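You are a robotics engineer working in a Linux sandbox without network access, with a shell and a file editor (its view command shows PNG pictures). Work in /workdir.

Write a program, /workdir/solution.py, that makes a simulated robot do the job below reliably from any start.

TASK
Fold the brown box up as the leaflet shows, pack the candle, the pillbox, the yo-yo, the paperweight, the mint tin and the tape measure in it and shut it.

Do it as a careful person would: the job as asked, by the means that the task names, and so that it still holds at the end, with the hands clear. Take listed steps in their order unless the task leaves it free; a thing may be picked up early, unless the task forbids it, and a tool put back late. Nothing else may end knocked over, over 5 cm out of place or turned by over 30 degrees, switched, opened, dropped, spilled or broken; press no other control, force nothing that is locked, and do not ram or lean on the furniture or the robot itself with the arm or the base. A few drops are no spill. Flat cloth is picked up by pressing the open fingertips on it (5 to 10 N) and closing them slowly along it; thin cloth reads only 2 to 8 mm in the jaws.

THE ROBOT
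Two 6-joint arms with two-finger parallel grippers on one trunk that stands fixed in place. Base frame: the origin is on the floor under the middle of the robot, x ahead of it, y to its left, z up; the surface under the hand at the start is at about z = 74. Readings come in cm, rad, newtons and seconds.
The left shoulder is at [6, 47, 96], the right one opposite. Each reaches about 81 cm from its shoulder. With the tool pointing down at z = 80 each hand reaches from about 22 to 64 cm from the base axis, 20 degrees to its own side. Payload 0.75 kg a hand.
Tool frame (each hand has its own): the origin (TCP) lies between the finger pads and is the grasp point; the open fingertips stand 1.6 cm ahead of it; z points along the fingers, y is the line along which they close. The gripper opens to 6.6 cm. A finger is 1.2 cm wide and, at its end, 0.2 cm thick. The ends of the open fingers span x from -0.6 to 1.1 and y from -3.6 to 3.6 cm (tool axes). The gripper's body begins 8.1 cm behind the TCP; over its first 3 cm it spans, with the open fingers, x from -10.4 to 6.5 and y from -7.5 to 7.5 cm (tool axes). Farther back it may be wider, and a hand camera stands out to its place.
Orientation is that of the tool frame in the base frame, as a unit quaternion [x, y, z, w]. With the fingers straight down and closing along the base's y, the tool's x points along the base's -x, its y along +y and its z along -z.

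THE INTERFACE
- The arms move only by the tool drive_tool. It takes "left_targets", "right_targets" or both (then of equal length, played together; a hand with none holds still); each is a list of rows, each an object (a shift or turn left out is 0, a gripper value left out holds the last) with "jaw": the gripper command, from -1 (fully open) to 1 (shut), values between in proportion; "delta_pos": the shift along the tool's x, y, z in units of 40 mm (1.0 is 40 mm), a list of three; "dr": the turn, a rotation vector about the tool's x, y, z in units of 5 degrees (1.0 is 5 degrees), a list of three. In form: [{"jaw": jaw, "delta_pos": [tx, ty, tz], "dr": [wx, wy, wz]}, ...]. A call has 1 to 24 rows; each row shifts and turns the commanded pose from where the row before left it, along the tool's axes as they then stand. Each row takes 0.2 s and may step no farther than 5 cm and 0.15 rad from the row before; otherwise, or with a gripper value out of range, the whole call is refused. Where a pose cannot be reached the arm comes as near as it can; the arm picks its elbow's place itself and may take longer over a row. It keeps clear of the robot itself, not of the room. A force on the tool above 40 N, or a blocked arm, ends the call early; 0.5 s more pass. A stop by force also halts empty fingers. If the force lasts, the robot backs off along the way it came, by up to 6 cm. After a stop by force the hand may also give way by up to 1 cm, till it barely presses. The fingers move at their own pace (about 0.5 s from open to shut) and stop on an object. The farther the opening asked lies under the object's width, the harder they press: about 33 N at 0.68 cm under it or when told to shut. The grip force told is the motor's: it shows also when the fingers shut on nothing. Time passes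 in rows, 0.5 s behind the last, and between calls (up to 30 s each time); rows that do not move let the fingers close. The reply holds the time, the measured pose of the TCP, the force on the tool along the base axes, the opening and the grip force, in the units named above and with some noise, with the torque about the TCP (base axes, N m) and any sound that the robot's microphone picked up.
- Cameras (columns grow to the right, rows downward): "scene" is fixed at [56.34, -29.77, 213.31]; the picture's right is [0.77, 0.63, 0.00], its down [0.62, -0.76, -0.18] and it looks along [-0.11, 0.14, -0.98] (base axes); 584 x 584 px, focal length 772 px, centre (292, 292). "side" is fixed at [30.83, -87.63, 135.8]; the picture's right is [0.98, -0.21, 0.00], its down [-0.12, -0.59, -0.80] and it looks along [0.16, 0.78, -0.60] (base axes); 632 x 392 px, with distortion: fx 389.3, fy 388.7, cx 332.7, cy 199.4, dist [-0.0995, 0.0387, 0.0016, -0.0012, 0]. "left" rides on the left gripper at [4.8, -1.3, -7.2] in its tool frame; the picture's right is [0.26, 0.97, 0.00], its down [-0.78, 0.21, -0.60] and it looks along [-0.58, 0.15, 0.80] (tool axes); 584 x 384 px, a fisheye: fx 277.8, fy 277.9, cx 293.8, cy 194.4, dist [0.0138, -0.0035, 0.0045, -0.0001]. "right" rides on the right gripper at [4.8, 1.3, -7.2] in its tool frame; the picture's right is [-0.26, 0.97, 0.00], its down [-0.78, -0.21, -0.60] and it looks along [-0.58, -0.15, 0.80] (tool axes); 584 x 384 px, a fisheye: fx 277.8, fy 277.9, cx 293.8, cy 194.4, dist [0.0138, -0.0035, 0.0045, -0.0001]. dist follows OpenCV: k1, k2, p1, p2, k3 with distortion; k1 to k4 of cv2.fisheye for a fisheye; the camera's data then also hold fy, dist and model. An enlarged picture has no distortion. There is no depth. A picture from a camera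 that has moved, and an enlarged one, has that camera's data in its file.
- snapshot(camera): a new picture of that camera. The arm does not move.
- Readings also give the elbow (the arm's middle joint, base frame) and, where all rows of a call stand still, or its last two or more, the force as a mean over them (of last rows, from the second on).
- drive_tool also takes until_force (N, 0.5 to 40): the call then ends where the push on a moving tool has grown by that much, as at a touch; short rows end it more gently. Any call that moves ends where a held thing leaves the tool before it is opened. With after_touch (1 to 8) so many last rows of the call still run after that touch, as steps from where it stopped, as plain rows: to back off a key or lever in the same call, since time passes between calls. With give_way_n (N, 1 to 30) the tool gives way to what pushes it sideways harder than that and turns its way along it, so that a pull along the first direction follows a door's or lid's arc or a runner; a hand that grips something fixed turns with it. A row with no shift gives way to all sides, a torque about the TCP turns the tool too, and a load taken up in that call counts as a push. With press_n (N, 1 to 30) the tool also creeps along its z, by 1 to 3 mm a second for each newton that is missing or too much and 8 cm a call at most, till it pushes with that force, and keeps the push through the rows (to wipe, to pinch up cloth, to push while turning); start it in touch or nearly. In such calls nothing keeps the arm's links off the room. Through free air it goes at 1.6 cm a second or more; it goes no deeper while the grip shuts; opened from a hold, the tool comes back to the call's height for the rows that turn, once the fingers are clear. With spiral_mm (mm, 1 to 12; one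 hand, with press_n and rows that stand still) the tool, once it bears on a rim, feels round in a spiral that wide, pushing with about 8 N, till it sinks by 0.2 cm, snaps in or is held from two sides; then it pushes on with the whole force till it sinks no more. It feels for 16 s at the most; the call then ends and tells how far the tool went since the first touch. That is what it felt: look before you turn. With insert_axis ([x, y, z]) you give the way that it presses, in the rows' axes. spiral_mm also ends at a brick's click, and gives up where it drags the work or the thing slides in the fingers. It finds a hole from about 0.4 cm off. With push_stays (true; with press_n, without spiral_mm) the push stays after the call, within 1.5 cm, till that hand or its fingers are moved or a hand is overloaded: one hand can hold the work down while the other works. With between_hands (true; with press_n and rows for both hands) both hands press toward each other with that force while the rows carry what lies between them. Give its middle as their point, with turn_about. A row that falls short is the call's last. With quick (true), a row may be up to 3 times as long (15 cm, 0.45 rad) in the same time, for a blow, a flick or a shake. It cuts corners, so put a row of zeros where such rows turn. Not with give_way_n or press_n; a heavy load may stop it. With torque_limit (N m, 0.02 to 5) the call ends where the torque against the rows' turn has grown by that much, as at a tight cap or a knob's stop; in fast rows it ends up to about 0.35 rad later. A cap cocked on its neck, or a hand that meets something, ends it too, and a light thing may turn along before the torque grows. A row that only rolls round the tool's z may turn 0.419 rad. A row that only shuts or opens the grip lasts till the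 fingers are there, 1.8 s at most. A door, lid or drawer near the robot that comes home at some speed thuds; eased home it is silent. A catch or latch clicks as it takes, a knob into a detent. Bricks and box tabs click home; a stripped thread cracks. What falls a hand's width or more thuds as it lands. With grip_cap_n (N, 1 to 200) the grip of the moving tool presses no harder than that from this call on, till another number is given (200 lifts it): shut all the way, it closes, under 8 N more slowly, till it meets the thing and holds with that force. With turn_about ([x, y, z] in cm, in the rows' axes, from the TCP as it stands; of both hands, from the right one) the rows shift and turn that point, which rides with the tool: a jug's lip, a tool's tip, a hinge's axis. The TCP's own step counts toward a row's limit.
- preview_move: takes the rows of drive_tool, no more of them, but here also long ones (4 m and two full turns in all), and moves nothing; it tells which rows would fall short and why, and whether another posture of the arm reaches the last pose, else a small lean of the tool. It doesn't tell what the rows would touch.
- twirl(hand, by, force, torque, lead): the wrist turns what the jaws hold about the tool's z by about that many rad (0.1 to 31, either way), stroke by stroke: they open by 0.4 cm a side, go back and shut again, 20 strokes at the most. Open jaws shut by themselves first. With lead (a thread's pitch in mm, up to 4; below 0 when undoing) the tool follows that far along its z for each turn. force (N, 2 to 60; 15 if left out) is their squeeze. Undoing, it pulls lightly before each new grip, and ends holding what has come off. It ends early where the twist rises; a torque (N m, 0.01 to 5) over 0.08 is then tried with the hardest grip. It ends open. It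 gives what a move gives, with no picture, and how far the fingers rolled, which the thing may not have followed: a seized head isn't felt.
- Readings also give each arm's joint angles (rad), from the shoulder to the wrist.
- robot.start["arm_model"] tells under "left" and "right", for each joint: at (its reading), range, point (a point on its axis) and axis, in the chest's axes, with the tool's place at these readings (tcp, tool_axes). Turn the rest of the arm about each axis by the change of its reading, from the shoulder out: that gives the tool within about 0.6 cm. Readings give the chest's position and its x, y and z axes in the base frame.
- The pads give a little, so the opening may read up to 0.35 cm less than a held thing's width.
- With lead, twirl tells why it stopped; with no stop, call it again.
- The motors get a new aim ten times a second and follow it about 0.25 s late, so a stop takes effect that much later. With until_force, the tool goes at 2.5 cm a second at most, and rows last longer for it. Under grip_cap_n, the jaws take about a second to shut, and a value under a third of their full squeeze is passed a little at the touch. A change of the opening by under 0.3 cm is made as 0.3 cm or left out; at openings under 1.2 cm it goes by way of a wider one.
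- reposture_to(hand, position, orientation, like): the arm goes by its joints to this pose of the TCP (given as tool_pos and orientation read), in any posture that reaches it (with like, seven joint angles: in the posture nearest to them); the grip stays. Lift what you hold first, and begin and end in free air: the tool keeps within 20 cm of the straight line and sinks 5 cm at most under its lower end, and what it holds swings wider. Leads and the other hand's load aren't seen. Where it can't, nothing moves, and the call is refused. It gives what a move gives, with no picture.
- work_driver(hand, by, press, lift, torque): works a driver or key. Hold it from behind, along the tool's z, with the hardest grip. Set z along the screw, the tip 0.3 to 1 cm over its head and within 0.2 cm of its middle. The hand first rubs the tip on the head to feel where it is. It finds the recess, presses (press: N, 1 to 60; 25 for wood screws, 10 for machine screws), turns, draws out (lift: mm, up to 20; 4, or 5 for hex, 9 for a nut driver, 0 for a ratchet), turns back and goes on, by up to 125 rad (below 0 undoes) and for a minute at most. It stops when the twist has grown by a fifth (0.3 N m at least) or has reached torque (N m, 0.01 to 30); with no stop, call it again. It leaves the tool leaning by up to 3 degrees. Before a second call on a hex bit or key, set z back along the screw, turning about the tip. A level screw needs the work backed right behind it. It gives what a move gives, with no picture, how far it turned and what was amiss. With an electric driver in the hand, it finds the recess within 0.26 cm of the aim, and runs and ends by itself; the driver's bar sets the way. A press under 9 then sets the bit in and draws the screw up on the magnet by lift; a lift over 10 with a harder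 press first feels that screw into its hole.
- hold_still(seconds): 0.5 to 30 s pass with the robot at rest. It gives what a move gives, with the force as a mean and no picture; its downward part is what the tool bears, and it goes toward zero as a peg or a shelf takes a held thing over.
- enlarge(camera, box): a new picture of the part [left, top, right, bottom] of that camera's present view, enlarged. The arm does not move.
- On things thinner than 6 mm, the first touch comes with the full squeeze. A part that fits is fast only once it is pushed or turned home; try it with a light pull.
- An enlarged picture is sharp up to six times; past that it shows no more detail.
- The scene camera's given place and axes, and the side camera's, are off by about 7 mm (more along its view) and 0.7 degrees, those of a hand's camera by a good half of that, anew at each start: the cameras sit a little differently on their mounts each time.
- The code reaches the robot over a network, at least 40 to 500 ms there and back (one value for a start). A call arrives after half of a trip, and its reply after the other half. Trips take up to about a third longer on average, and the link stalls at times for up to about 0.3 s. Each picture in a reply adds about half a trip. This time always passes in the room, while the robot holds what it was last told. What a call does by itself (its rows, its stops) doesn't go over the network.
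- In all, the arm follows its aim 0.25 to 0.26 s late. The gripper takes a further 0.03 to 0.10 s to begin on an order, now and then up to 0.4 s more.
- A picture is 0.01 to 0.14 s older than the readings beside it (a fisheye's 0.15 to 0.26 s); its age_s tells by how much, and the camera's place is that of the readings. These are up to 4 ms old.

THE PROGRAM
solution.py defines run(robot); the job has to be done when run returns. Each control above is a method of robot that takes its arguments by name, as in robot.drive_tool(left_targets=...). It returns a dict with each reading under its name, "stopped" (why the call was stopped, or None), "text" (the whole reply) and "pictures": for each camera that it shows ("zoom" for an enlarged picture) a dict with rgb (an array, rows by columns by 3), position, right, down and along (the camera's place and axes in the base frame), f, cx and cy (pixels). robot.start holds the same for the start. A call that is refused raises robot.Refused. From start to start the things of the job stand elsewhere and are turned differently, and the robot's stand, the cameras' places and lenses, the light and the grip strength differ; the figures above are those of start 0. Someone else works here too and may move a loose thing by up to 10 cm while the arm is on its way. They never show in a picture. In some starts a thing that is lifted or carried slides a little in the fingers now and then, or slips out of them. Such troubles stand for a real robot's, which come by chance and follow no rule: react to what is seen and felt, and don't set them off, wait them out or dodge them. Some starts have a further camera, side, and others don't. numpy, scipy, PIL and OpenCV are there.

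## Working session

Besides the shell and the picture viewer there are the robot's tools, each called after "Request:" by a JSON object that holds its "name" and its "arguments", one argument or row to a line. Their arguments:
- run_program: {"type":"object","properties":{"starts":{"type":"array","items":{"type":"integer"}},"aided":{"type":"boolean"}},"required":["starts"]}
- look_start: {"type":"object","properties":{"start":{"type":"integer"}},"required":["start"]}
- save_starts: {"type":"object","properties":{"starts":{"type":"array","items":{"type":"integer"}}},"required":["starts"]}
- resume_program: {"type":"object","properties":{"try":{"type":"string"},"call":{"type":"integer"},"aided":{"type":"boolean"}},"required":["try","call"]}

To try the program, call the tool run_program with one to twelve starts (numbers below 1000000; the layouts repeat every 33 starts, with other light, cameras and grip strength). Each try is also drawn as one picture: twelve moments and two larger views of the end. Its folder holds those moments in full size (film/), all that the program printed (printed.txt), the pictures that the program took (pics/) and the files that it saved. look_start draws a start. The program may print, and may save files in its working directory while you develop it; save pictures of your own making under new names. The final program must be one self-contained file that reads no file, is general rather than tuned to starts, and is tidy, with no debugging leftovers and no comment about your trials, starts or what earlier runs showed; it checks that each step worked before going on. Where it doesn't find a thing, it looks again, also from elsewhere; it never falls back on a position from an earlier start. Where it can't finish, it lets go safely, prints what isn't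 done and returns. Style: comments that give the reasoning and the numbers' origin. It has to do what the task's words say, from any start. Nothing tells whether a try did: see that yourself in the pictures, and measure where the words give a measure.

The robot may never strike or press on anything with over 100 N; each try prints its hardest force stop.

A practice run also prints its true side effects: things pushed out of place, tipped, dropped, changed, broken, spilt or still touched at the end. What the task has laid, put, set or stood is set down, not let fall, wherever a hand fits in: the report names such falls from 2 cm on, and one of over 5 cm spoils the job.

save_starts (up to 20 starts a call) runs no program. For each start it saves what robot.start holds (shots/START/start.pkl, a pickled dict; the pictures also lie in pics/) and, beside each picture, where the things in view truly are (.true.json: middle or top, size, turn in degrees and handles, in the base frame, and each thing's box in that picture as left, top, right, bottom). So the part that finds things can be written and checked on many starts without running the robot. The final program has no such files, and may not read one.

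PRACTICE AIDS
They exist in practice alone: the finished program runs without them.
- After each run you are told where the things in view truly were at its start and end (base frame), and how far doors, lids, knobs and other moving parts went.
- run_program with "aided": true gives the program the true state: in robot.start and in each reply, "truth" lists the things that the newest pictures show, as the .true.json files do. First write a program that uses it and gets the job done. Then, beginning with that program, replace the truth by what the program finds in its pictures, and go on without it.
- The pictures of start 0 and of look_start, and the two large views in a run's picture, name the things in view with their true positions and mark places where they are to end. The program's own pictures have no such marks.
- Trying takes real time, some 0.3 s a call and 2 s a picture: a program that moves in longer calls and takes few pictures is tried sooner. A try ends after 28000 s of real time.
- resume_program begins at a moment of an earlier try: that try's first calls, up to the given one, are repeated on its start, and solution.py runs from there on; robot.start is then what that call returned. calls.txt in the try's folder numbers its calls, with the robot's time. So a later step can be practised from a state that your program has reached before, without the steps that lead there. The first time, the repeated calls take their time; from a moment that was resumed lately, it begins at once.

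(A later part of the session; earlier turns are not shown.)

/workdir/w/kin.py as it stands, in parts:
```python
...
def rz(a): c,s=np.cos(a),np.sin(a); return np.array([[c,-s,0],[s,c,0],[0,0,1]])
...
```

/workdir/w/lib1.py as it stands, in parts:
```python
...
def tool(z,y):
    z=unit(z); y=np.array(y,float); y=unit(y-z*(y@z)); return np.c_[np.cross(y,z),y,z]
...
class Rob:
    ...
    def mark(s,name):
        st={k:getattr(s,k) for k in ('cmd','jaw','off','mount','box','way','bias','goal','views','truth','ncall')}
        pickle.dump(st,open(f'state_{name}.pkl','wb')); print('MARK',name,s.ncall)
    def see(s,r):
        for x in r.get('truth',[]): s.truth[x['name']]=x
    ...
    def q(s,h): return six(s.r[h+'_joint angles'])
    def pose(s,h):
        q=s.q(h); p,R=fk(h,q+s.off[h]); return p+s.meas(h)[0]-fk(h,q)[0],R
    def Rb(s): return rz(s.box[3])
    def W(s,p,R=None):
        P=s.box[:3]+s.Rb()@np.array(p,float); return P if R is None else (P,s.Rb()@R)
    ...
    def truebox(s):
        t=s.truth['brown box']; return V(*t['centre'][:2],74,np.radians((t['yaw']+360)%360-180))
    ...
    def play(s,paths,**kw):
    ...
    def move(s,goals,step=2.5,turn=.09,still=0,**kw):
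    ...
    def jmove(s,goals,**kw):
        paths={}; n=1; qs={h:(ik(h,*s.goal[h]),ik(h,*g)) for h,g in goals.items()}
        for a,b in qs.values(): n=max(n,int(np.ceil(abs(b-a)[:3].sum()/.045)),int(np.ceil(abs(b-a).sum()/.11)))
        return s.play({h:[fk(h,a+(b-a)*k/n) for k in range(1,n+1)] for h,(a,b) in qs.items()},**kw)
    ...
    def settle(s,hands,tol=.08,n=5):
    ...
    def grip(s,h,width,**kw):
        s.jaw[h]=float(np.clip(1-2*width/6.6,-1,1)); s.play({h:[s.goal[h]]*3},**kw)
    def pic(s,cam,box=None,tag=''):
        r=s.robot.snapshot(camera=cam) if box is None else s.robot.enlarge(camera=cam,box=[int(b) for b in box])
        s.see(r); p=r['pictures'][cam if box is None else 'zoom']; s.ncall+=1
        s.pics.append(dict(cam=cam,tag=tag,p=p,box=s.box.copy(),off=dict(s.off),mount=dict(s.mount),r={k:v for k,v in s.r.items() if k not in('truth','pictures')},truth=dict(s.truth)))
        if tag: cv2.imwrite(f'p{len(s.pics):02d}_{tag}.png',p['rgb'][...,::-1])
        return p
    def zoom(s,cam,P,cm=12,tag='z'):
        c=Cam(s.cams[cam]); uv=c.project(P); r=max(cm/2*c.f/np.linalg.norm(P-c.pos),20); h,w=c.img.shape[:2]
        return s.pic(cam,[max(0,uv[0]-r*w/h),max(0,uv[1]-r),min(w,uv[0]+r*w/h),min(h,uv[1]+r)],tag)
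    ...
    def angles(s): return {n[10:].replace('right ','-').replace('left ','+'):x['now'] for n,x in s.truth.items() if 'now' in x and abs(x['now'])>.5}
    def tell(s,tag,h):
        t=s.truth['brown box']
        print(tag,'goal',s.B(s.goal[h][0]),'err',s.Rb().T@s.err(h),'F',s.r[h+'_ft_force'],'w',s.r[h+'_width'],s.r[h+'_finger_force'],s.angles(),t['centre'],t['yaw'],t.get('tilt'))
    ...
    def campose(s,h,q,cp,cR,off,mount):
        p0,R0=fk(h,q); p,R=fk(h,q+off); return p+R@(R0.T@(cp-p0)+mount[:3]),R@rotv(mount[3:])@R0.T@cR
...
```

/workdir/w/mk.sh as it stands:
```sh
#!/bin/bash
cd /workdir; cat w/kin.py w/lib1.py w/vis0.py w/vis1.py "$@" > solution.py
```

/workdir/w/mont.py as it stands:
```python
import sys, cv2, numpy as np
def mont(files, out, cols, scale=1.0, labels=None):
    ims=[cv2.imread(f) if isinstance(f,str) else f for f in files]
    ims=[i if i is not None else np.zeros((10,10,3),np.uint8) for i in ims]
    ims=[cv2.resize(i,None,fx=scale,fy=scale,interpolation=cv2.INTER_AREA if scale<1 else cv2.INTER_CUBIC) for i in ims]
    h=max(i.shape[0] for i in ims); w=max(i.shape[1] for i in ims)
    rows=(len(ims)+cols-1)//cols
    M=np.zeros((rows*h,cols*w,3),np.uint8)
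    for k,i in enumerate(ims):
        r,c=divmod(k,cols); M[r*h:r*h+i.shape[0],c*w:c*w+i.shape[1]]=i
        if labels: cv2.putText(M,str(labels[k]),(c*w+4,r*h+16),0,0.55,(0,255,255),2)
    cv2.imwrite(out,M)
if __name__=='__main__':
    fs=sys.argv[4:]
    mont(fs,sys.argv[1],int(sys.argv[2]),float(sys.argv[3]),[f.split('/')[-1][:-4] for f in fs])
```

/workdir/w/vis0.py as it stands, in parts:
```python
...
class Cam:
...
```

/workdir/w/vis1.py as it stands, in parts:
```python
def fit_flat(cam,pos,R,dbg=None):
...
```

Request:
{"name": "run_program", "arguments": {
  "starts": [0],
  "aided": true
}}

```text
start 0: the program ran to its end; ended at 164 s after 103 calls; force stops 0; side effects: none; picture: runs/007_start0/film.png
truly, at the start (base frame, cm): brown box middle [41.4, -15.2, 74.1], turned -172.0 degrees; candle middle [34.2, 22.2, 76.2], turned -90.0 degrees; brown box inside top [41.5, -15.3, 74.3], turned -172.0 degrees; pillbox middle [34.2, 13.2, 75.8], turned -90.0 degrees; yo-yo middle [43.2, 22.1, 76.2], turned -90.0 degrees; paperweight middle [43.2, 13.1, 75.9], turned -90.0 degrees; mint tin middle [52.2, 22.1, 75.7], turned -90.0 degrees; tape measure middle [51.9, 13.1, 75.7], turned -90.0 degrees; blue kit board middle [43.2, 17.6, 74.4], turned -90.0 degrees; brown box right front ear middle [27.7, -5.7, 74.1], turned to -0.0 degrees (shut 90.0, open 0.0); brown box wall top middle [39.7, -1.8, 74.1], turned to -0.0 degrees (shut 90.0, open 0.0); brown box front wall middle [40.0, -4.3, 74.1], turned to -0.0 degrees (shut 90.0, open 0.0); brown box inner wall middle [39.3, 0.8, 74.1], turned to 0.0 degrees (shut 90.0, open 0.0); brown box right side middle [29.1, -16.8, 74.1], turned to 0.0 degrees (shut 90.0, open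 0.0); brown box left front ear middle [52.3, -2.4, 74.1], turned to -0.0 degrees (shut 90.0, open 0.0); brown box right back ear middle [30.6, -27.6, 74.1], turned to 0.0 degrees (shut 90.0, open 0.0)
truly, at the end (base frame, cm): brown box middle [41.4, -15.2, 74.1], turned -172.0 degrees; candle middle [34.2, 22.2, 76.2], turned -90.0 degrees; brown box inside top [41.5, -15.3, 74.3], turned -172.0 degrees; pillbox middle [34.2, 13.2, 75.8], turned -90.0 degrees; yo-yo middle [43.2, 22.1, 76.2], turned -90.0 degrees; paperweight middle [43.2, 13.1, 75.9], turned -90.0 degrees; mint tin middle [52.2, 22.1, 75.7], turned -90.0 degrees; tape measure middle [51.9, 13.1, 75.7], turned -90.0 degrees; brown box right back ear middle [30.6, -27.6, 74.1], turned to 0.0 degrees (shut 90.0, open 0.0); brown box back wall middle [42.9, -26.0, 74.1], turned to -0.0 degrees (shut 90.0, open 0.0); brown box right lid wing middle [33.0, -38.1, 74.1], turned to 0.0 degrees (shut 90.0, open 0.0); brown box lid middle [44.3, -36.3, 74.1], turned to 0.0 degrees (shut 90.0, open 0.0); brown box right side middle [29.1, -16.8, 74.1], turned to 0.0 degrees (shut 90.0, open 0.0); blue kit board middle [43.2, 17.6, 74.4], turned -90.0 degrees; brown box lid flap middle [45.6, -46.2, 74.1], turned to 0.0 degrees (shut 90.0, open 0.0); brown box left back ear middle [55.2, -24.3, 74.1], turned to 0.0 degrees (shut 90.0, open 0.0)
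truly, parts that move: brown box right front ear turns from 90 (shut) to 0 (open) degrees: -0 at the start, -0 to -0 on the way, -0 at the end; brown box wall top turns from 90 (shut) to 0 (open) degrees: -0 at the start, -0 to -0 on the way, -0 at the end; brown box front wall turns from 90 (shut) to 0 (open) degrees: -0 at the start, -0 to -0 on the way, -0 at the end; brown box inner wall turns from 90 (shut) to 0 (open) degrees: 0 at the start, 0 to 0 on the way, 0 at the end; brown box right side turns from 90 (shut) to 0 (open) degrees: 0 at the start, 0 to 0 on the way, 0 at the end; brown box left front ear turns from 90 (shut) to 0 (open) degrees: -0 at the start, -0 to -0 on the way, -0 at the end; brown box right back ear turns from 90 (shut) to 0 (open) degrees: 0 at the start, 0 to 0 on the way, 0 at the end; brown box back wall turns from 90 (shut) to 0 (open) degrees: -0 at the start, -0 to -0 on the way, -0 at the end
9 0.05 0.07] [-0.03  0.05  0.03] bias [ 2.12  0.5   0.32 -5.72 -0.52  1.51] 179 0.08 rms 0.35 [-0.01 -0.02 -0.49  2.83  1.76 -0.39] [ 0.88 -0.12 -0.59] [ 40.68 -14.29  74.  ] 8.59
right [ 0.1  -0.04  0.1 ] [-0.02  0.05 -0.  ] bias [ 3.72  0.25  0.16 -7.35 -0.26  0.76] 152 0.09 rms 0.38 [-0.01  0.05 -0.41  2.79  1.64 -0.38] [ 0.93 -0.13 -0.69] [ 40.61 -14.31  74.  ] 8.64
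right [-0.04 -0.04 -0.01] [-0.04 -0.04 -0.01] bias [ 1.86  0.12  0.08 -3.68 -0.13  0.38] 138 0.11 rms 0.53 [-0.01  0.21 -0.68  2.78  1.7  -0.54] [ 0.92 -0.14 -0.68] [ 40.69 -14.24  74.  ] 8.73
right [-0.15  0.13  0.07] [ 0.08  0.03 -0.02] bias [-0.41  6.23  0.65 -9.09 -0.07  0.19] 170 0.09 rms 0.52 [ 0.    0.22 -0.74  2.79  1.74 -0.5 ] [ 0.92 -0.15 -0.67] [ 40.69 -14.22  74.  ] 8.71
right [-0.27 -0.05 -0.24] [ 0.05 -0.03  0.06] bias [  1.94  -7.14  -0.78 -13.77  -0.03   0.09] 183 0.12 rms 0.53 [-0.    0.17 -0.6   2.81  1.7  -0.53] [ 0.91 -0.15 -0.69] [ 40.66 -14.25  74.  ] 8.72
left [ 0.02  0.04 -0.16] [-0.01 -0.01  0.  ] bias [ -1.54 -10.56   5.48   7.18   0.     0.  ] 192 0.1 rms 0.50 [-0.95 -0.73 -0.06  4.84  1.11  1.64] [-0.05  0.82 -0.69] [ 41.06 -14.72  74.  ] 7.98
left [0.09 0.18 0.12] [-0.01 -0.05 -0.01] bias [ 2.2  -4.47  9.43  3.59 -8.06  0.  ] 277 0.16 rms 0.52 [-1.78 -0.15  0.73  5.49  0.22  0.06] [ 0.22 -0.13 -1.3 ] [ 41.3  -15.07  74.  ] 7.54
left [ 0.07  0.19 -0.09] [-0.04 -0.02 -0.01] bias [ 4.33 -2.24  2.97 -3.34 -8.38 10.31] 233 0.13 rms 0.58 [-1.75 -0.95  1.01  5.05  0.62  0.54] [ 0.26 -0.26 -0.77] [ 41.24 -15.09  74.  ] 7.67
left [ 0.2  -0.06 -0.14] [0.07 0.07 0.11] bias [-0.8  -5.8   1.46 11.67 -3.1  -3.53] 296 0.1 rms 0.59 [-1.9  -1.34  1.56  5.32  0.21  0.31] [ 0.24 -0.47 -0.62] [ 41.2  -15.14  74.  ] 7.76
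left [0.1  0.02 0.11] [ 0.02  0.   -0.07] bias [  4.23  -7.15  15.46   5.47 -10.01  -1.77] 274 0.11 rms 0.63 [-1.81 -1.24  1.33  5.27  0.49  0.44] [ 0.24 -0.47 -0.58] [ 41.21 -15.22  74.  ] 7.78
left [ 0.04  0.06 -0.32] [-0.03  0.07  0.01] bias [ 2.12 -6.65  6.4   4.1   1.17 -0.88] 199 0.11 rms 0.63 [-1.78 -1.24  1.25  5.36  0.55  0.41] [ 0.26 -0.45 -0.55] [ 41.21 -15.25  74.  ] 7.78
left [-0.02  0.1  -0.19] [0.04 0.05 0.02] bias [ 1.06 -7.7   7.81 -1.61 -9.74  6.68] 111 0.1 rms 0.63 [-1.74 -1.3   1.33  5.32  0.46  0.51] [ 0.27 -0.46 -0.54] [ 41.19 -15.25  74.  ] 7.84
left [0.19 0.03 0.21] [-0.11 -0.04 -0.13] bias [ 1.47 -1.28  3.32  6.82 -4.87 -0.91] 282 0.11 rms 0.62 [-1.74 -1.3   1.32  5.36  0.44  0.49] [ 0.27 -0.47 -0.53] [ 41.18 -15.27  74.  ] 7.85
MARK cal 94
```

```bash
cd /workdir; d=$(ls -d runs/* | tail -1); cat $d/printed.txt | head -8; tail -1 $d/calls.txt; python3 w/mont.py w/m.png 3 1 $d/p*_f.png
```

```text
right [-0.04  0.03  0.04] [-0.04  0.03  0.04] bias [0. 0. 0. 0. 0. 0.] 283 0.16 rms 0.07 [-0.07 -0.42 -0.15  2.55  1.79  0.15] [ 0.04 -0.07 -0.55] [ 41.55 -14.54  74.  ] 8.07
right [-0.13  0.09 -0.03] [-0.11 -0.02  0.05] bias [ 1.52 -2.24 -3.69 -7.    8.34  6.05] 167 0.07 rms 0.17 [-0.06 -0.41 -0.31  2.8   1.86  0.37] [ 0.8  -0.06 -0.4 ] [ 40.78 -14.48  74.  ] 7.75
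right [-0.02 -0.03  0.1 ] [0.05 0.05 0.01] bias [  1.96   0.99   0.63 -11.44  -1.05   3.03] 148 0.11 rms 0.31 [-0.1  -0.05 -0.35  2.83  1.65 -0.49] [ 0.9  -0.05 -0.64] [ 40.73 -14.3   74.  ] 8.61
right [0.09 0.05 0.07] [-0.03  0.05  0.03] bias [ 2.12  0.5   0.32 -5.72 -0.52  1.51] 179 0.08 rms 0.35 [-0.01 -0.02 -0.49  2.83  1.76 -0.39] [ 0.88 -0.12 -0.59] [ 40.68 -14.29  74.  ] 8.59
right [ 0.1  -0.04  0.1 ] [-0.02  0.05 -0.  ] bias [ 3.72  0.25  0.16 -7.35 -0.26  0.76] 152 0.09 rms 0.38 [-0.01  0.05 -0.41  2.79  1.64 -0.38] [ 0.93 -0.13 -0.69] [ 40.61 -14.31  74.  ] 8.64
right [-0.04 -0.04 -0.01] [-0.04 -0.04 -0.01] bias [ 1.86  0.12  0.08 -3.68 -0.13  0.38] 138 0.11 rms 0.53 [-0.01  0.21 -0.68  2.78  1.7  -0.54] [ 0.92 -0.14 -0.68] [ 40.69 -14.24  74.  ] 8.73
right [-0.15  0.13  0.07] [ 0.08  0.03 -0.02] bias [-0.41  6.23  0.65 -9.09 -0.07  0.19] 170 0.09 rms 0.52 [ 0.    0.22 -0.74  2.79  1.74 -0.5 ] [ 0.92 -0.15 -0.67] [ 40.69 -14.22  74.  ] 8.71
right [-0.27 -0.05 -0.24] [ 0.05 -0.03  0.06] bias [  1.94  -7.14  -0.78 -13.77  -0.03   0.09] 183 0.12 rms 0.53 [-0.    0.17 -0.6   2.81  1.7  -0.53] [ 0.91 -0.15 -0.69] [ 40.66 -14.25  74.  ] 8.72
103 164.0 s enlarge
```

View /workdir/w/m.png

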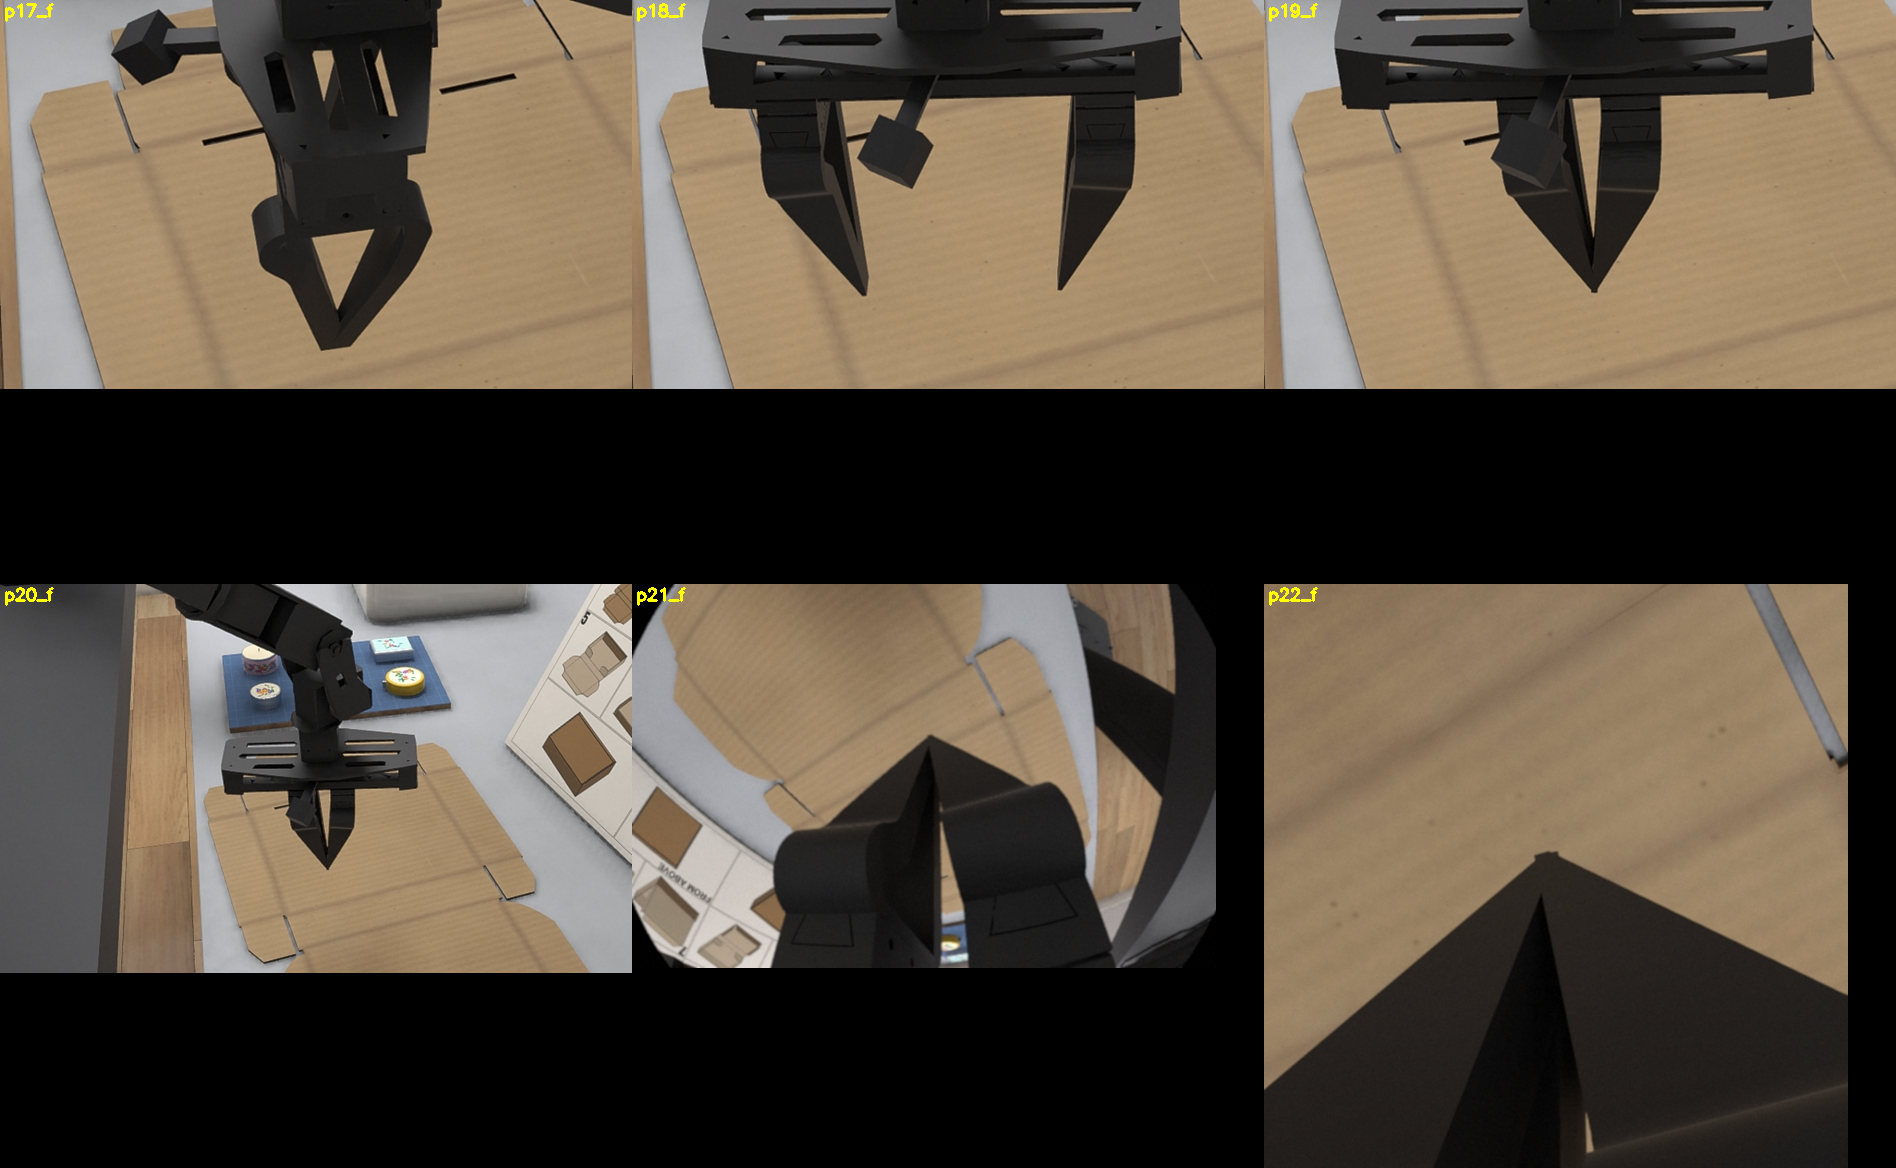

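```bash
cd /workdir
cat > w/x.py <<'E'
UP=V(0,0,1)
def load(robot,path):
    b=Rob(robot,pickle.load(open('/workdir/runs/'+path,'rb'))); b.cams=pickle.load(open('/workdir/shots/0/start.pkl','rb'))['pictures']; return b
def pinch_pose(b,I,o,phi,w,sg):
    u=o*np.cos(phi)+UP*np.sin(phi); z=o*np.sin(phi)-UP*np.cos(phi)
    return b.W(I+u*w/2-z*1.6,tool(z,sg*u))
def tip_pose(b,T,z,y,w=0):
    R=tool(z,y); return b.W(V(*T)-R@V(0,w/2,1.6),R)
E
cat > w/e3.py <<'E'
def run(robot):
    b=load(robot,'007_start0/state_cal.pkl'); h='right'; rad=np.radians
    o=V(-1,0,0); I=V(-9.3,0,.3); w=6.2
    b.jaw[h]=1-2*w/6.6
    b.jmove({h:pinch_pose(b,I+[0,0,3],o,rad(-3),w,1)}); b.settle([h]); b.pic('scene')
    for z in (.6,.3,.1,-.1,-.3,-.5):
        b.move({h:pinch_pose(b,I+[0,0,z],o,rad(-3),w,1)}); b.tell('down',h)
    b.zoom('side',b.W(V(-12,0,2)),14,'a')
    b.grip(h,0,grip_cap_n=4); b.tell('grip',h); b.grip(h,0); b.tell('grip',h); w=b.r[h+'_width']
    b.zoom('side',b.W(V(-12,0,2)),14,'a')
    for a in (2,7,12,20,30,40,50):
        b.move({h:pinch_pose(b,I+[-.3,0,-.5],o,rad(a),w,1)},turn=.04); b.tell(f'roll{a}',h); w=b.r[h+'_width']
        if a in(12,30,50): b.zoom('side',b.W(V(-12,0,2)),14,'a')
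    p,R=b.goal[h]; b.grip(h,6.6); b.tell('open',h); b.move({h:(p-R[:,2]*5,R)}); b.tell('off',h); b.zoom('side',b.W(V(-12,0,2)),14,'a')
    for k in range(3): b.r=robot.hold_still(seconds=5); b.see(b.r); b.tell('wait',h)
E
w/mk.sh w/x.py w/e3.py; cat > w/last.sh <<'E'
#!/bin/bash
cd /workdir; d=$(ls -d runs/* | tail -1); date; echo $d; tail -1 $d/calls.txt; ls $d/p*_*.png >/dev/null 2>&1 && python3 w/mont.py w/m.png ${1:-3} ${2:-.8} $d/p*_*.png; cat $d/printed.txt | cut -c1-260 | head -n -${3:-8}
E
chmod +x w/last.sh
```

```text
(no output)
```

Request:
{"name": "resume_program", "arguments": {
  "try": "007_start0",
  "call": 94,
  "aided": true
}}

```text
start 0: the program ran to its end; ended at 206 s after 31 calls; force stops 1, the hardest at 46 N; side effects: favour box is still touched; picture: runs/008_start0/film.png
truly, at the start (base frame, cm): brown box middle [41.4, -15.2, 74.1], turned -172.0 degrees; candle middle [34.2, 22.2, 76.2], turned -90.0 degrees; brown box inside top [41.5, -15.3, 74.3], turned -172.0 degrees; pillbox middle [34.2, 13.2, 75.8], turned -90.0 degrees; yo-yo middle [43.2, 22.1, 76.2], turned -90.0 degrees; paperweight middle [43.2, 13.1, 75.9], turned -90.0 degrees; mint tin middle [52.2, 22.1, 75.7], turned -90.0 degrees; tape measure middle [51.9, 13.1, 75.7], turned -90.0 degrees; blue kit board middle [43.2, 17.6, 74.4], turned -90.0 degrees; brown box right front ear middle [27.7, -5.7, 74.1], turned to -0.0 degrees (shut 90.0, open 0.0); brown box wall top middle [39.7, -1.8, 74.1], turned to -0.0 degrees (shut 90.0, open 0.0); brown box front wall middle [40.0, -4.3, 74.1], turned to -0.0 degrees (shut 90.0, open 0.0); brown box inner wall middle [39.3, 0.8, 74.1], turned to 0.0 degrees (shut 90.0, open 0.0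); brown box right side middle [29.1, -16.8, 74.1], turned to 0.0 degrees (shut 90.0, open 0.0); brown box left front ear middle [52.3, -2.4, 74.1], turned to -0.0 degrees (shut 90.0, open 0.0); brown box right back ear middle [30.6, -27.6, 74.1], turned to 0.0 degrees (shut 90.0, open 0.0)
truly, at the end (base frame, cm): brown box middle [47.3, -14.1, 74.1], turned -172.0 degrees; candle middle [34.2, 22.2, 76.2], turned -90.0 degrees; brown box inside top [47.4, -14.2, 74.3], turned -172.0 degrees; pillbox middle [34.2, 13.2, 75.8], turned -90.0 degrees; yo-yo middle [43.2, 22.1, 76.2], turned -90.0 degrees; paperweight middle [43.2, 13.1, 75.9], turned -90.0 degrees; mint tin middle [52.2, 22.1, 75.7], turned -90.0 degrees; tape measure middle [51.9, 13.1, 75.7], turned -90.0 degrees; brown box right side middle [35.0, -15.8, 74.2], turned to 0.2 degrees (shut 90.0, open 0.0); brown box right back ear middle [36.6, -26.5, 74.2], turned to 0.5 degrees (shut 90.0, open 0.0); brown box right front ear middle [33.5, -4.7, 74.2], turned to 0.1 degrees (shut 90.0, open 0.0); brown box back wall middle [48.9, -24.9, 74.1], turned to 0.0 degrees (shut 90.0, open 0.0); brown box front wall middle [45.8, -3.2, 74.2], turned to 0.0 degrees (shut 90.0, open 0.0); brown box wall top middle [45.5, -0.7, 74.2], turned to -0.0 degrees (shut 90.0, open 0.0); brown box inner wall middle [45.1, 1.8, 74.2], turned to -0.0 degrees (shut 90.0, open 0.0); blue kit board middle [43.2, 17.6, 74.4], turned -90.0 degrees
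truly, parts that move: brown box right front ear turns from 90 (shut) to 0 (open) degrees: -0 at the start, -0 to 0.1 on the way, 0.1 at the end; brown box wall top turns from 90 (shut) to 0 (open) degrees: -0 at the start, -0 to -0 on the way, -0 at the end; brown box front wall turns from 90 (shut) to 0 (open) degrees: -0 at the start, -0 to 0.2 on the way, 0 at the end; brown box inner wall turns from 90 (shut) to 0 (open) degrees: 0 at the start, 0 to 0 on the way, -0 at the end; brown box right side turns from 90 (shut) to 0 (open) degrees: 0 at the start, 0 to 0.3 on the way, 0.2 at the end; brown box left front ear turns from 90 (shut) to 0 (open) degrees: -0 at the start, -0 to -0 on the way, -0 at the end; brown box right back ear turns from 90 (shut) to 0 (open) degrees: 0 at the start, 0 to 0.5 on the way, 0.5 at the end; brown box back wall turns from 90 (shut) to 0 (open) degrees: -0 at the start, -0.2 to -0 on the way, 0 at the end
04 -0.01  0.03] F [0.0, 1.5, 3.7] w 6.22 0.1 {} [41.4, -15.2, 74.1] -172.0 0
down goal [-12.48   0.     2.04] err [-0.01 -0.07 -0.  ] F [0.1, 0.8, 4.5] w 6.22 0.0 {} [41.4, -15.2, 74.1] -172.0 0
down goal [-12.48   0.     1.84] err [-0.04 -0.06  0.08] F [-1.1, -0.6, 7.8] w 6.22 0.3 {} [41.4, -15.2, 74.1] -172.0 0
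down goal [-12.48   0.     1.64] err [-0.02 -0.07  0.28] F [-1.1, -1.3, 14.9] w 6.22 0.6 {} [41.4, -15.2, 74.1] -172.0 0
down goal [-12.48   0.     1.44] err [-0.01 -0.07  0.48] F [-1.3, -3.5, 20.0] w 6.25 1.7 {} [41.4, -15.2, 74.1] -172.0 0
down goal [-12.48   0.     1.24] err [-0.   -0.07  0.68] F [-3.8, -6.0, 26.2] w 6.25 1.3 {} [41.4, -15.2, 74.1] -172.0 0
grip goal [-12.48   0.     1.24] err [-0.08 -0.04  0.67] F [-4.0, -4.5, 27.3] w 6.07 2.9 {} [41.4, -15.2, 74.1] -172.0 0
grip goal [-12.48   0.     1.24] err [-0.08 -0.04  0.67] F [-4.3, -5.2, 28.0] w 6.07 3.2 {} [41.4, -15.2, 74.1] -172.0 0
roll2 goal [-12.58  -0.     1.5 ] err [0.75 0.1  0.62] F [-2.3, -5.2, 11.1] w 4.62 0.3 {} [41.4, -15.0, 74.1] -173.0 0
roll7 goal [-11.7    0.     1.67] err [0.51 0.13 0.54] F [-4.1, -6.6, 12.6] w 2.81 0.0 {} [41.0, -15.0, 74.1] -172.0 0
roll12 goal [-10.64  -0.     1.66] err [0.21 0.12 0.48] F [-4.7, -6.2, 10.1] w 0.7 0.1 {} [40.7, -15.0, 74.1] -172.0 0
roll20 goal [-9.38 -0.    1.42] err [-0.34  0.31  0.55] F [-11.0, -9.5, 14.5] w 0.0 0.5 {} [40.9, -14.7, 74.1] -172.0 0
roll30 goal [-8.8  -0.    1.19] err [-0.36  0.46  0.72] F [-12.2, -9.4, 15.8] w 0.0 0.8 {} [41.2, -14.5, 74.1] -172.0 0
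roll40 goal [-8.57  0.    1.03] err [-0.32  0.47  0.75] F [-12.1, -9.2, 14.3] w 0.0 0.8 {} [41.2, -14.5, 74.1] -172.0 0
roll50 goal [-8.37  0.    0.83] err [-0.28  0.49  0.76] F [-12.1, -7.9, 14.3] w 0.0 0.5 {} [41.2, -14.5, 74.1] -172.0 0
STOP stopped in row 1 (right hand): the force on the tool passed its limit at 46 N (the readings are from after the stop); the commanded pose is now the measured one
open goal [-8.94  0.88  3.39] err [0. 0. 0.] F [-2.3, -1.4, 1.5] w 4.29 0.8 {} [42.1, -14.1, 74.3] -172.0 0
off goal [-4.54  0.    4.04] err [-0.11  0.17  0.09] F [-13.8, -9.2, 9.3] w 6.51 0.1 {} [47.2, -14.1, 74.2] -172.0 0
wait goal [-4.54  0.    4.04] err [-0.03  0.15  0.11] F [-11.7, -7.4, 8.3] w 6.51 0.0 {} [47.3, -14.1, 74.1] -172.0 0
wait goal [-4.54  0.    4.04] err [-0.01  0.16  0.11] F [-8.1, -3.7, 8.4] w 6.47 0.1 {} [47.3, -14.1, 74.1] -172.0 0
wait goal [-4.54  0.    4.04] err [-0.    0.15  0.11] F [-6.1, -2.7, 7.8] w 6.47 0.0 {} [47.3, -14.1, 74.1] -172.0 0
```

```bash
/workdir/w/last.sh
```

```text
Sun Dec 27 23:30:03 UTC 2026
runs/008_start0
125 205.6 s hold_still
down goal [-12.48   0.     2.34] err [-0.04 -0.01  0.03] F [0.0, 1.5, 3.7] w 6.22 0.1 {} [41.4, -15.2, 74.1] -172.0 0
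down goal [-12.48   0.     2.04] err [-0.01 -0.07 -0.  ] F [0.1, 0.8, 4.5] w 6.22 0.0 {} [41.4, -15.2, 74.1] -172.0 0
down goal [-12.48   0.     1.84] err [-0.04 -0.06  0.08] F [-1.1, -0.6, 7.8] w 6.22 0.3 {} [41.4, -15.2, 74.1] -172.0 0
down goal [-12.48   0.     1.64] err [-0.02 -0.07  0.28] F [-1.1, -1.3, 14.9] w 6.22 0.6 {} [41.4, -15.2, 74.1] -172.0 0
down goal [-12.48   0.     1.44] err [-0.01 -0.07  0.48] F [-1.3, -3.5, 20.0] w 6.25 1.7 {} [41.4, -15.2, 74.1] -172.0 0
down goal [-12.48   0.     1.24] err [-0.   -0.07  0.68] F [-3.8, -6.0, 26.2] w 6.25 1.3 {} [41.4, -15.2, 74.1] -172.0 0
grip goal [-12.48   0.     1.24] err [-0.08 -0.04  0.67] F [-4.0, -4.5, 27.3] w 6.07 2.9 {} [41.4, -15.2, 74.1] -172.0 0
grip goal [-12.48   0.     1.24] err [-0.08 -0.04  0.67] F [-4.3, -5.2, 28.0] w 6.07 3.2 {} [41.4, -15.2, 74.1] -172.0 0
roll2 goal [-12.58  -0.     1.5 ] err [0.75 0.1  0.62] F [-2.3, -5.2, 11.1] w 4.62 0.3 {} [41.4, -15.0, 74.1] -173.0 0
roll7 goal [-11.7    0.     1.67] err [0.51 0.13 0.54] F [-4.1, -6.6, 12.6] w 2.81 0.0 {} [41.0, -15.0, 74.1] -172.0 0
roll12 goal [-10.64  -0.     1.66] err [0.21 0.12 0.48] F [-4.7, -6.2, 10.1] w 0.7 0.1 {} [40.7, -15.0, 74.1] -172.0 0
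roll20 goal [-9.38 -0.    1.42] err [-0.34  0.31  0.55] F [-11.0, -9.5, 14.5] w 0.0 0.5 {} [40.9, -14.7, 74.1] -172.0 0
roll30 goal [-8.8  -0.    1.19] err [-0.36  0.46  0.72] F [-12.2, -9.4, 15.8] w 0.0 0.8 {} [41.2, -14.5, 74.1] -172.0 0
```

View /workdir/w/m.png

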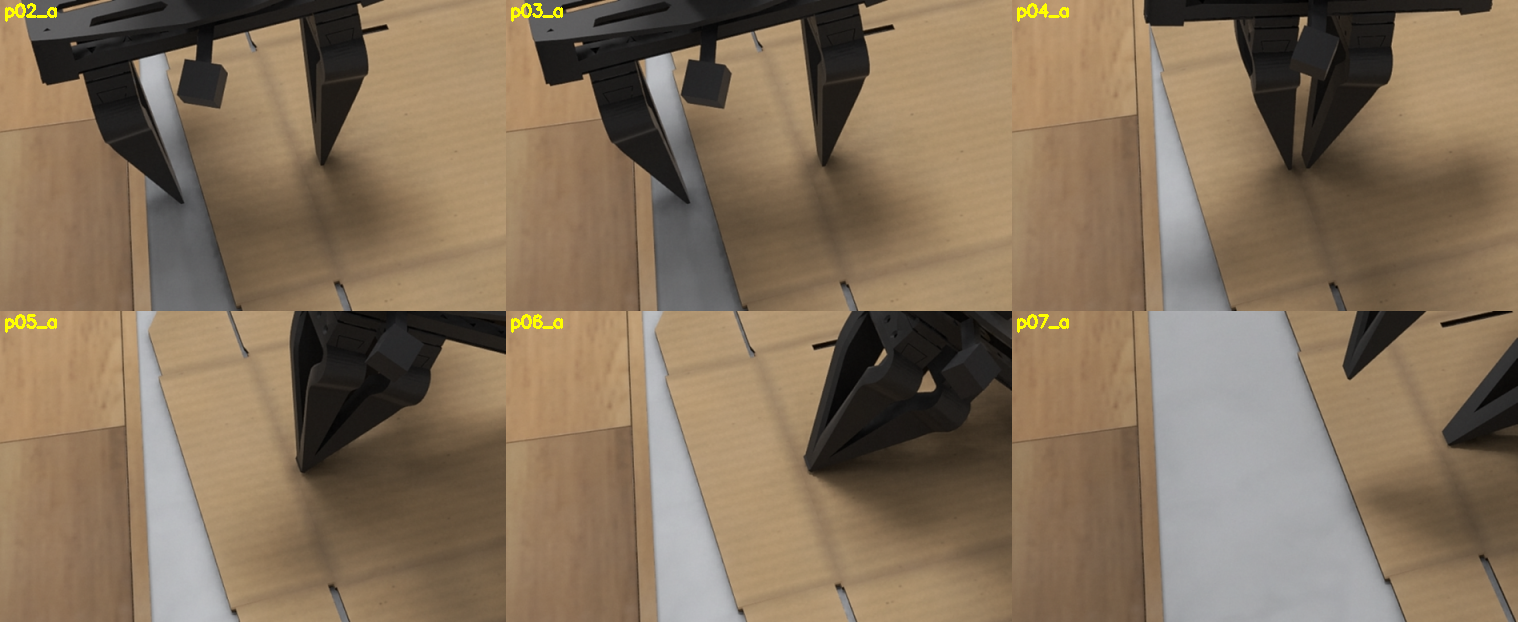

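```bash
cd /workdir
cat > w/e3.py <<'E'
def run(robot):
    b=load(robot,'007_start0/state_cal.pkl'); h='right'; rad=np.radians
    o=V(-1,0,0); I=V(-9.3,0,.3); w=6.0; dz=.17
    b.jaw[h]=1-2*w/6.6
    b.jmove({h:pinch_pose(b,I+[0,0,3],o,rad(-6),w,1)}); b.settle([h]); b.pic('scene')
    for z in (.8,.6,.5,.4):
        b.move({h:pinch_pose(b,I+[0,0,z],o,rad(-6),w,1)}); b.tell('down',h)
    for x in (.4,.8):
        b.move({h:pinch_pose(b,I+[x,0,.45],o,rad(-6),w,1)}); b.tell('in',h)
    I=I+[.8,0,0]
    b.move({h:pinch_pose(b,I+[0,0,dz-.2],o,rad(-2.5),w,1)}); b.tell('press',h)
    b.zoom('side',b.W(V(-12,0,2)),14,'a')
    b.grip(h,0,grip_cap_n=6); b.tell('grip',h); w=b.r[h+'_width']
    for a in (2,7,12,20,30,40):
        b.move({h:pinch_pose(b,I+[0,0,dz-.35],o,rad(a),w,1)},turn=.04); b.tell(f'roll{a}',h); w=b.r[h+'_width']
        if a in(12,30,40): b.zoom('side',b.W(V(-12,0,2)),14,'a')
        if w<3: break
    p,R=b.goal[h]; b.grip(h,w); b.move({h:(p+UP*.6,R)}); b.tell('up',h); b.grip(h,6.6); b.tell('open',h); b.move({h:(p+UP*5,R)}); b.tell('off',h); b.zoom('side',b.W(V(-12,0,2)),14,'a')
    for k in range(2): b.r=robot.hold_still(seconds=5); b.see(b.r); b.tell('wait',h)
E
w/mk.sh w/x.py w/e3.py; sed -i 's/-n -${3:-8}/-n -${3:-14}/' w/last.sh
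```

```text
(no output)
```

Request:
{"name": "resume_program", "arguments": {
  "try": "007_start0",
  "call": 94,
  "aided": true
}}

```text
start 0: the program ran to its end; ended at 200 s after 29 calls; force stops 0; side effects: none; picture: runs/009_start0/film.png
truly, at the start (base frame, cm): brown box middle [41.4, -15.2, 74.1], turned -172.0 degrees; candle middle [34.2, 22.2, 76.2], turned -90.0 degrees; brown box inside top [41.5, -15.3, 74.3], turned -172.0 degrees; pillbox middle [34.2, 13.2, 75.8], turned -90.0 degrees; yo-yo middle [43.2, 22.1, 76.2], turned -90.0 degrees; paperweight middle [43.2, 13.1, 75.9], turned -90.0 degrees; mint tin middle [52.2, 22.1, 75.7], turned -90.0 degrees; tape measure middle [51.9, 13.1, 75.7], turned -90.0 degrees; blue kit board middle [43.2, 17.6, 74.4], turned -90.0 degrees; brown box right front ear middle [27.7, -5.7, 74.1], turned to -0.0 degrees (shut 90.0, open 0.0); brown box wall top middle [39.7, -1.8, 74.1], turned to -0.0 degrees (shut 90.0, open 0.0); brown box front wall middle [40.0, -4.3, 74.1], turned to -0.0 degrees (shut 90.0, open 0.0); brown box inner wall middle [39.3, 0.8, 74.1], turned to 0.0 degrees (shut 90.0, open 0.0); brown box right side middle [29.1, -16.8, 74.1], turned to 0.0 degrees (shut 90.0, open 0.0); brown box left front ear middle [52.3, -2.4, 74.1], turned to -0.0 degrees (shut 90.0, open 0.0); brown box right back ear middle [30.6, -27.6, 74.1], turned to 0.0 degrees (shut 90.0, open 0.0)
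truly, at the end (base frame, cm): brown box middle [42.8, -14.9, 74.2], turned -174.0 degrees; candle middle [34.2, 22.2, 76.2], turned -90.0 degrees; brown box inside top [42.8, -15.0, 74.3], turned -174.0 degrees; pillbox middle [34.2, 13.2, 75.8], turned -90.0 degrees; yo-yo middle [43.2, 22.1, 76.2], turned -90.0 degrees; paperweight middle [43.2, 13.1, 75.9], turned -90.0 degrees; mint tin middle [52.2, 22.1, 75.7], turned -90.0 degrees; tape measure middle [51.9, 13.1, 75.7], turned -90.0 degrees; brown box right side middle [30.4, -16.2, 74.2], turned to 0.0 degrees (shut 90.0, open 0.0); brown box right back ear middle [31.6, -27.0, 74.2], turned to 0.0 degrees (shut 90.0, open 0.0); brown box right front ear middle [29.2, -5.1, 74.2], turned to -0.0 degrees (shut 90.0, open 0.0); brown box back wall middle [44.0, -25.7, 74.1], turned to -0.0 degrees (shut 90.0, open 0.0); brown box front wall middle [41.5, -4.0, 74.2], turned to 0.0 degrees (shut 90.0, open 0.0); brown box wall top middle [41.2, -1.4, 74.2], turned to -0.0 degrees (shut 90.0, open 0.0); blue kit board middle [43.2, 17.6, 74.4], turned -90.0 degrees; brown box inner wall middle [41.0, 1.1, 74.2], turned to 0.0 degrees (shut 90.0, open 0.0)
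truly, parts that move: brown box right front ear turns from 90 (shut) to 0 (open) degrees: -0 at the start, -0 to -0 on the way, -0 at the end; brown box wall top turns from 90 (shut) to 0 (open) degrees: -0 at the start, -0 to -0 on the way, -0 at the end; brown box front wall turns from 90 (shut) to 0 (open) degrees: -0 at the start, -0 to -0 on the way, 0 at the end; brown box inner wall turns from 90 (shut) to 0 (open) degrees: 0 at the start, 0 to 0 on the way, 0 at the end; brown box right side turns from 90 (shut) to 0 (open) degrees: 0 at the start, 0 to 10.8 on the way, 0 at the end; brown box left front ear turns from 90 (shut) to 0 (open) degrees: -0 at the start, -0 to -0 on the way, -0 at the end; brown box right back ear turns from 90 (shut) to 0 (open) degrees: 0 at the start, 0 to 0 on the way, 0 at the end; brown box right lid wing turns from 90 (shut) to 0 (open) degrees: 0 at the start, 0 to 0 on the way, 0 at the end
down goal [-12.45   0.     2.38] err [0.14 0.07 0.15] F [1.0, 1.6, 5.0] w 5.99 0.0 {} [41.4, -15.2, 74.1] -172.0 0
down goal [-12.45   0.     2.18] err [0.13 0.1  0.08] F [1.6, 2.1, 3.8] w 5.99 0.2 {} [41.4, -15.2, 74.1] -172.0 0
down goal [-12.45   0.     2.08] err [0.12 0.09 0.09] F [1.4, 1.4, 4.4] w 5.99 0.2 {} [41.4, -15.2, 74.1] -172.0 0
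down goal [-12.45   0.     1.98] err [0.09 0.03 0.13] F [-1.4, -0.5, 8.8] w 5.99 0.0 {} [41.4, -15.2, 74.1] -172.0 0
in goal [-12.05   0.     2.03] err [-0.28  0.09  0.06] F [-7.9, -8.9, 7.4] w 6.07 1.8 {} [41.4, -15.2, 74.1] -172.0 0
in goal [-11.65  -0.     2.03] err [-0.63  0.14  0.04] F [-10.9, -10.9, 10.5] w 6.1 2.9 {} [41.4, -15.2, 74.1] -172.0 0
press goal [-11.57   0.     1.74] err [-0.03  0.24  0.18] F [-6.4, -7.0, 8.8] w 5.99 0.1 {} [41.8, -15.1, 74.1] -173.0 0
grip goal [-11.57   0.     1.74] err [0.2  0.34 0.18] F [-3.6, -5.2, 7.7] w 5.55 4.0 {} [42.0, -15.1, 74.1] -173.0 0
roll2 goal [-11.22  -0.     1.82] err [0.02 0.4  0.31] F [-7.3, -7.0, 10.8] w 5.29 6.2 {'-side': 5.3} [42.2, -15.1, 74.1] -173.0 0
roll7 goal [-10.93   0.     2.03] err [0.03 0.44 0.36] F [-7.6, -7.4, 9.0] w 5.25 3.7 {'-side': 10.8} [42.3, -15.0, 74.1] -173.0 0
roll12 goal [-10.73  -0.     2.23] err [0.3  0.35 0.22] F [-2.6, -1.8, 3.2] w 3.26 0.0 {} [42.0, -15.0, 74.1] -173.0 0
roll20 goal [-9.48  0.    2.18] err [0.15 0.24 0.07] F [-7.7, -6.8, 4.5] w 0.55 0.0 {} [42.1, -15.0, 74.2] -173.0 0
up goal [-9.48  0.    2.78] err [0.24 0.24 0.06] F [2.6, 3.4, -6.6] w 0.59 0.0 {} [42.1, -15.0, 74.2] -173.0 0
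open goal [-9.48  0.    2.78] err [0.18 0.34 0.42] F [3.1, 3.5, -2.7] w 6.59 0.0 {} [42.8, -14.9, 74.2] -174.0 0
off goal [-9.48  0.    7.18] err [ 0.09  0.06 -0.09] F [0.2, 1.8, -7.5] w 6.59 0.0 {} [42.8, -14.9, 74.2] -174.0 0
wait goal [-9.48  0.    7.18] err [0.2  0.1  0.07] F [2.0, 1.9, -5.8] w 6.59 0.0 {} [42.8, -14.9, 74.2] -174.0 0
wait goal [-9.48  0.    7.18] err [0.27 0.16 0.21] F [2.4, 2.1, -4.9] w 6.59 0.2 {} [42.8, -14.9, 74.2] -174.0 0
```

```bash
/workdir/w/last.sh
```

```text
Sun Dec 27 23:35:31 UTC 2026
runs/009_start0
123 200.3 s hold_still
down goal [-12.45   0.     2.38] err [0.14 0.07 0.15] F [1.0, 1.6, 5.0] w 5.99 0.0 {} [41.4, -15.2, 74.1] -172.0 0
down goal [-12.45   0.     2.18] err [0.13 0.1  0.08] F [1.6, 2.1, 3.8] w 5.99 0.2 {} [41.4, -15.2, 74.1] -172.0 0
down goal [-12.45   0.     2.08] err [0.12 0.09 0.09] F [1.4, 1.4, 4.4] w 5.99 0.2 {} [41.4, -15.2, 74.1] -172.0 0
```

View /workdir/w/m.png

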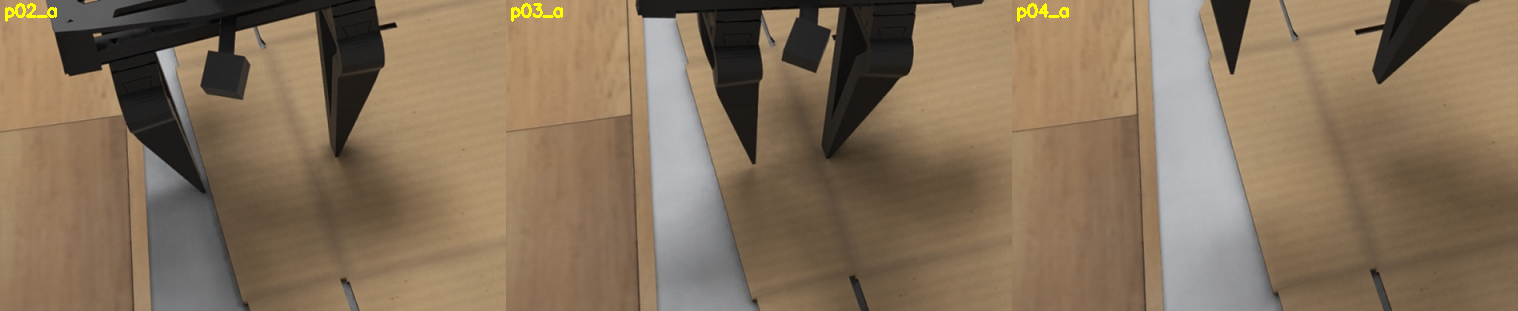

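```bash
cd /workdir; cat >> w/x.py <<'E'
rad=np.radians
def relocate(b,h):
    cam=Cam(b.pic(h)); pos0,R0=b.campose(h,b.q(h),cam.pos,cam.R,b.off[h],b.mount[h])
    t=b.truebox(); Rt=rz(t[3])
    pos,R,n,med,C=fit_flat(cam,Rt.T@(pos0-t[:3]),Rt.T@R0)
    p,Q=b.pose(h); tip=p+Q[:,2]*1.6; tv=pos+R@R0.T@(tip-pos0); M=R0@R.T; yaw=np.arctan2(M[1,0]-M[0,1],M[0,0]+M[1,1])
    b.box=np.r_[tip-rz(yaw)@tv,yaw]; print('reloc',n,round(med,2),b.box[:3],np.degrees(yaw).round(1))
E
cat > w/e3.py <<'E'
def run(robot):
    b=load(robot,'007_start0/state_cal.pkl'); h='right'
    o=V(-1,0,0); dz=.17
    for cap,press,turn,amax in ((6,.5,.08,30),(12,.7,.08,30),(12,.7,.12,45),(8,.5,.04,45)):
        I=V(-9.0,0,.3); w=6.0; b.jaw[h]=1-2*w/6.6
        b.jmove({h:pinch_pose(b,I+[0,0,4],o,rad(-4),w,1)}); relocate(b,h)
        b.move({h:pinch_pose(b,I+[-.2,0,dz+.5],o,rad(-4),w,1)}); b.settle([h])
        b.move({h:pinch_pose(b,I+[-.2,0,dz+.2],o,rad(-4),w,1)}); b.tell('down',h)
        I=I+[.5,0,0]
        b.move({h:pinch_pose(b,I+[0,0,dz+.2],o,rad(-4),w,1)},step=.3); b.tell('in',h)
        b.move({h:pinch_pose(b,I+[0,0,dz-.25],o,rad(-2),w,1)}); b.tell('press',h)
        b.grip(h,0,grip_cap_n=cap); b.tell('grip',h); w=b.r[h+'_width']
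        n=int(rad(amax+2)/turn)+1
        b.play({h:[pinch_pose(b,I+[0,0,dz-press],o,rad(-2+(amax+2)*k/n),w-.3*k/n,1) for k in range(1,n+1)]}); b.tell('roll',h)
        b.zoom('side',b.W(V(-12,0,2)),14,'a'); b.play({h:[b.goal[h]]}); b.tell('hold',h); w=b.r[h+'_width']
        p,R=b.goal[h]; b.jaw[h]=1-2*min(6.6,w+.8)/6.6; b.move({h:(p+UP*1.2,R)},step=.6); b.move({h:(p+UP*6+b.Rb()@o*1,R)}); b.tell('off',h)
        if b.angles(): break
    b.zoom('side',b.W(V(-12,0,2)),14,'a')
    for k in range(2): b.r=robot.hold_still(seconds=5); b.see(b.r); b.tell('wait',h)
E
w/mk.sh w/x.py w/e3.py
```

```text
(no output)
```

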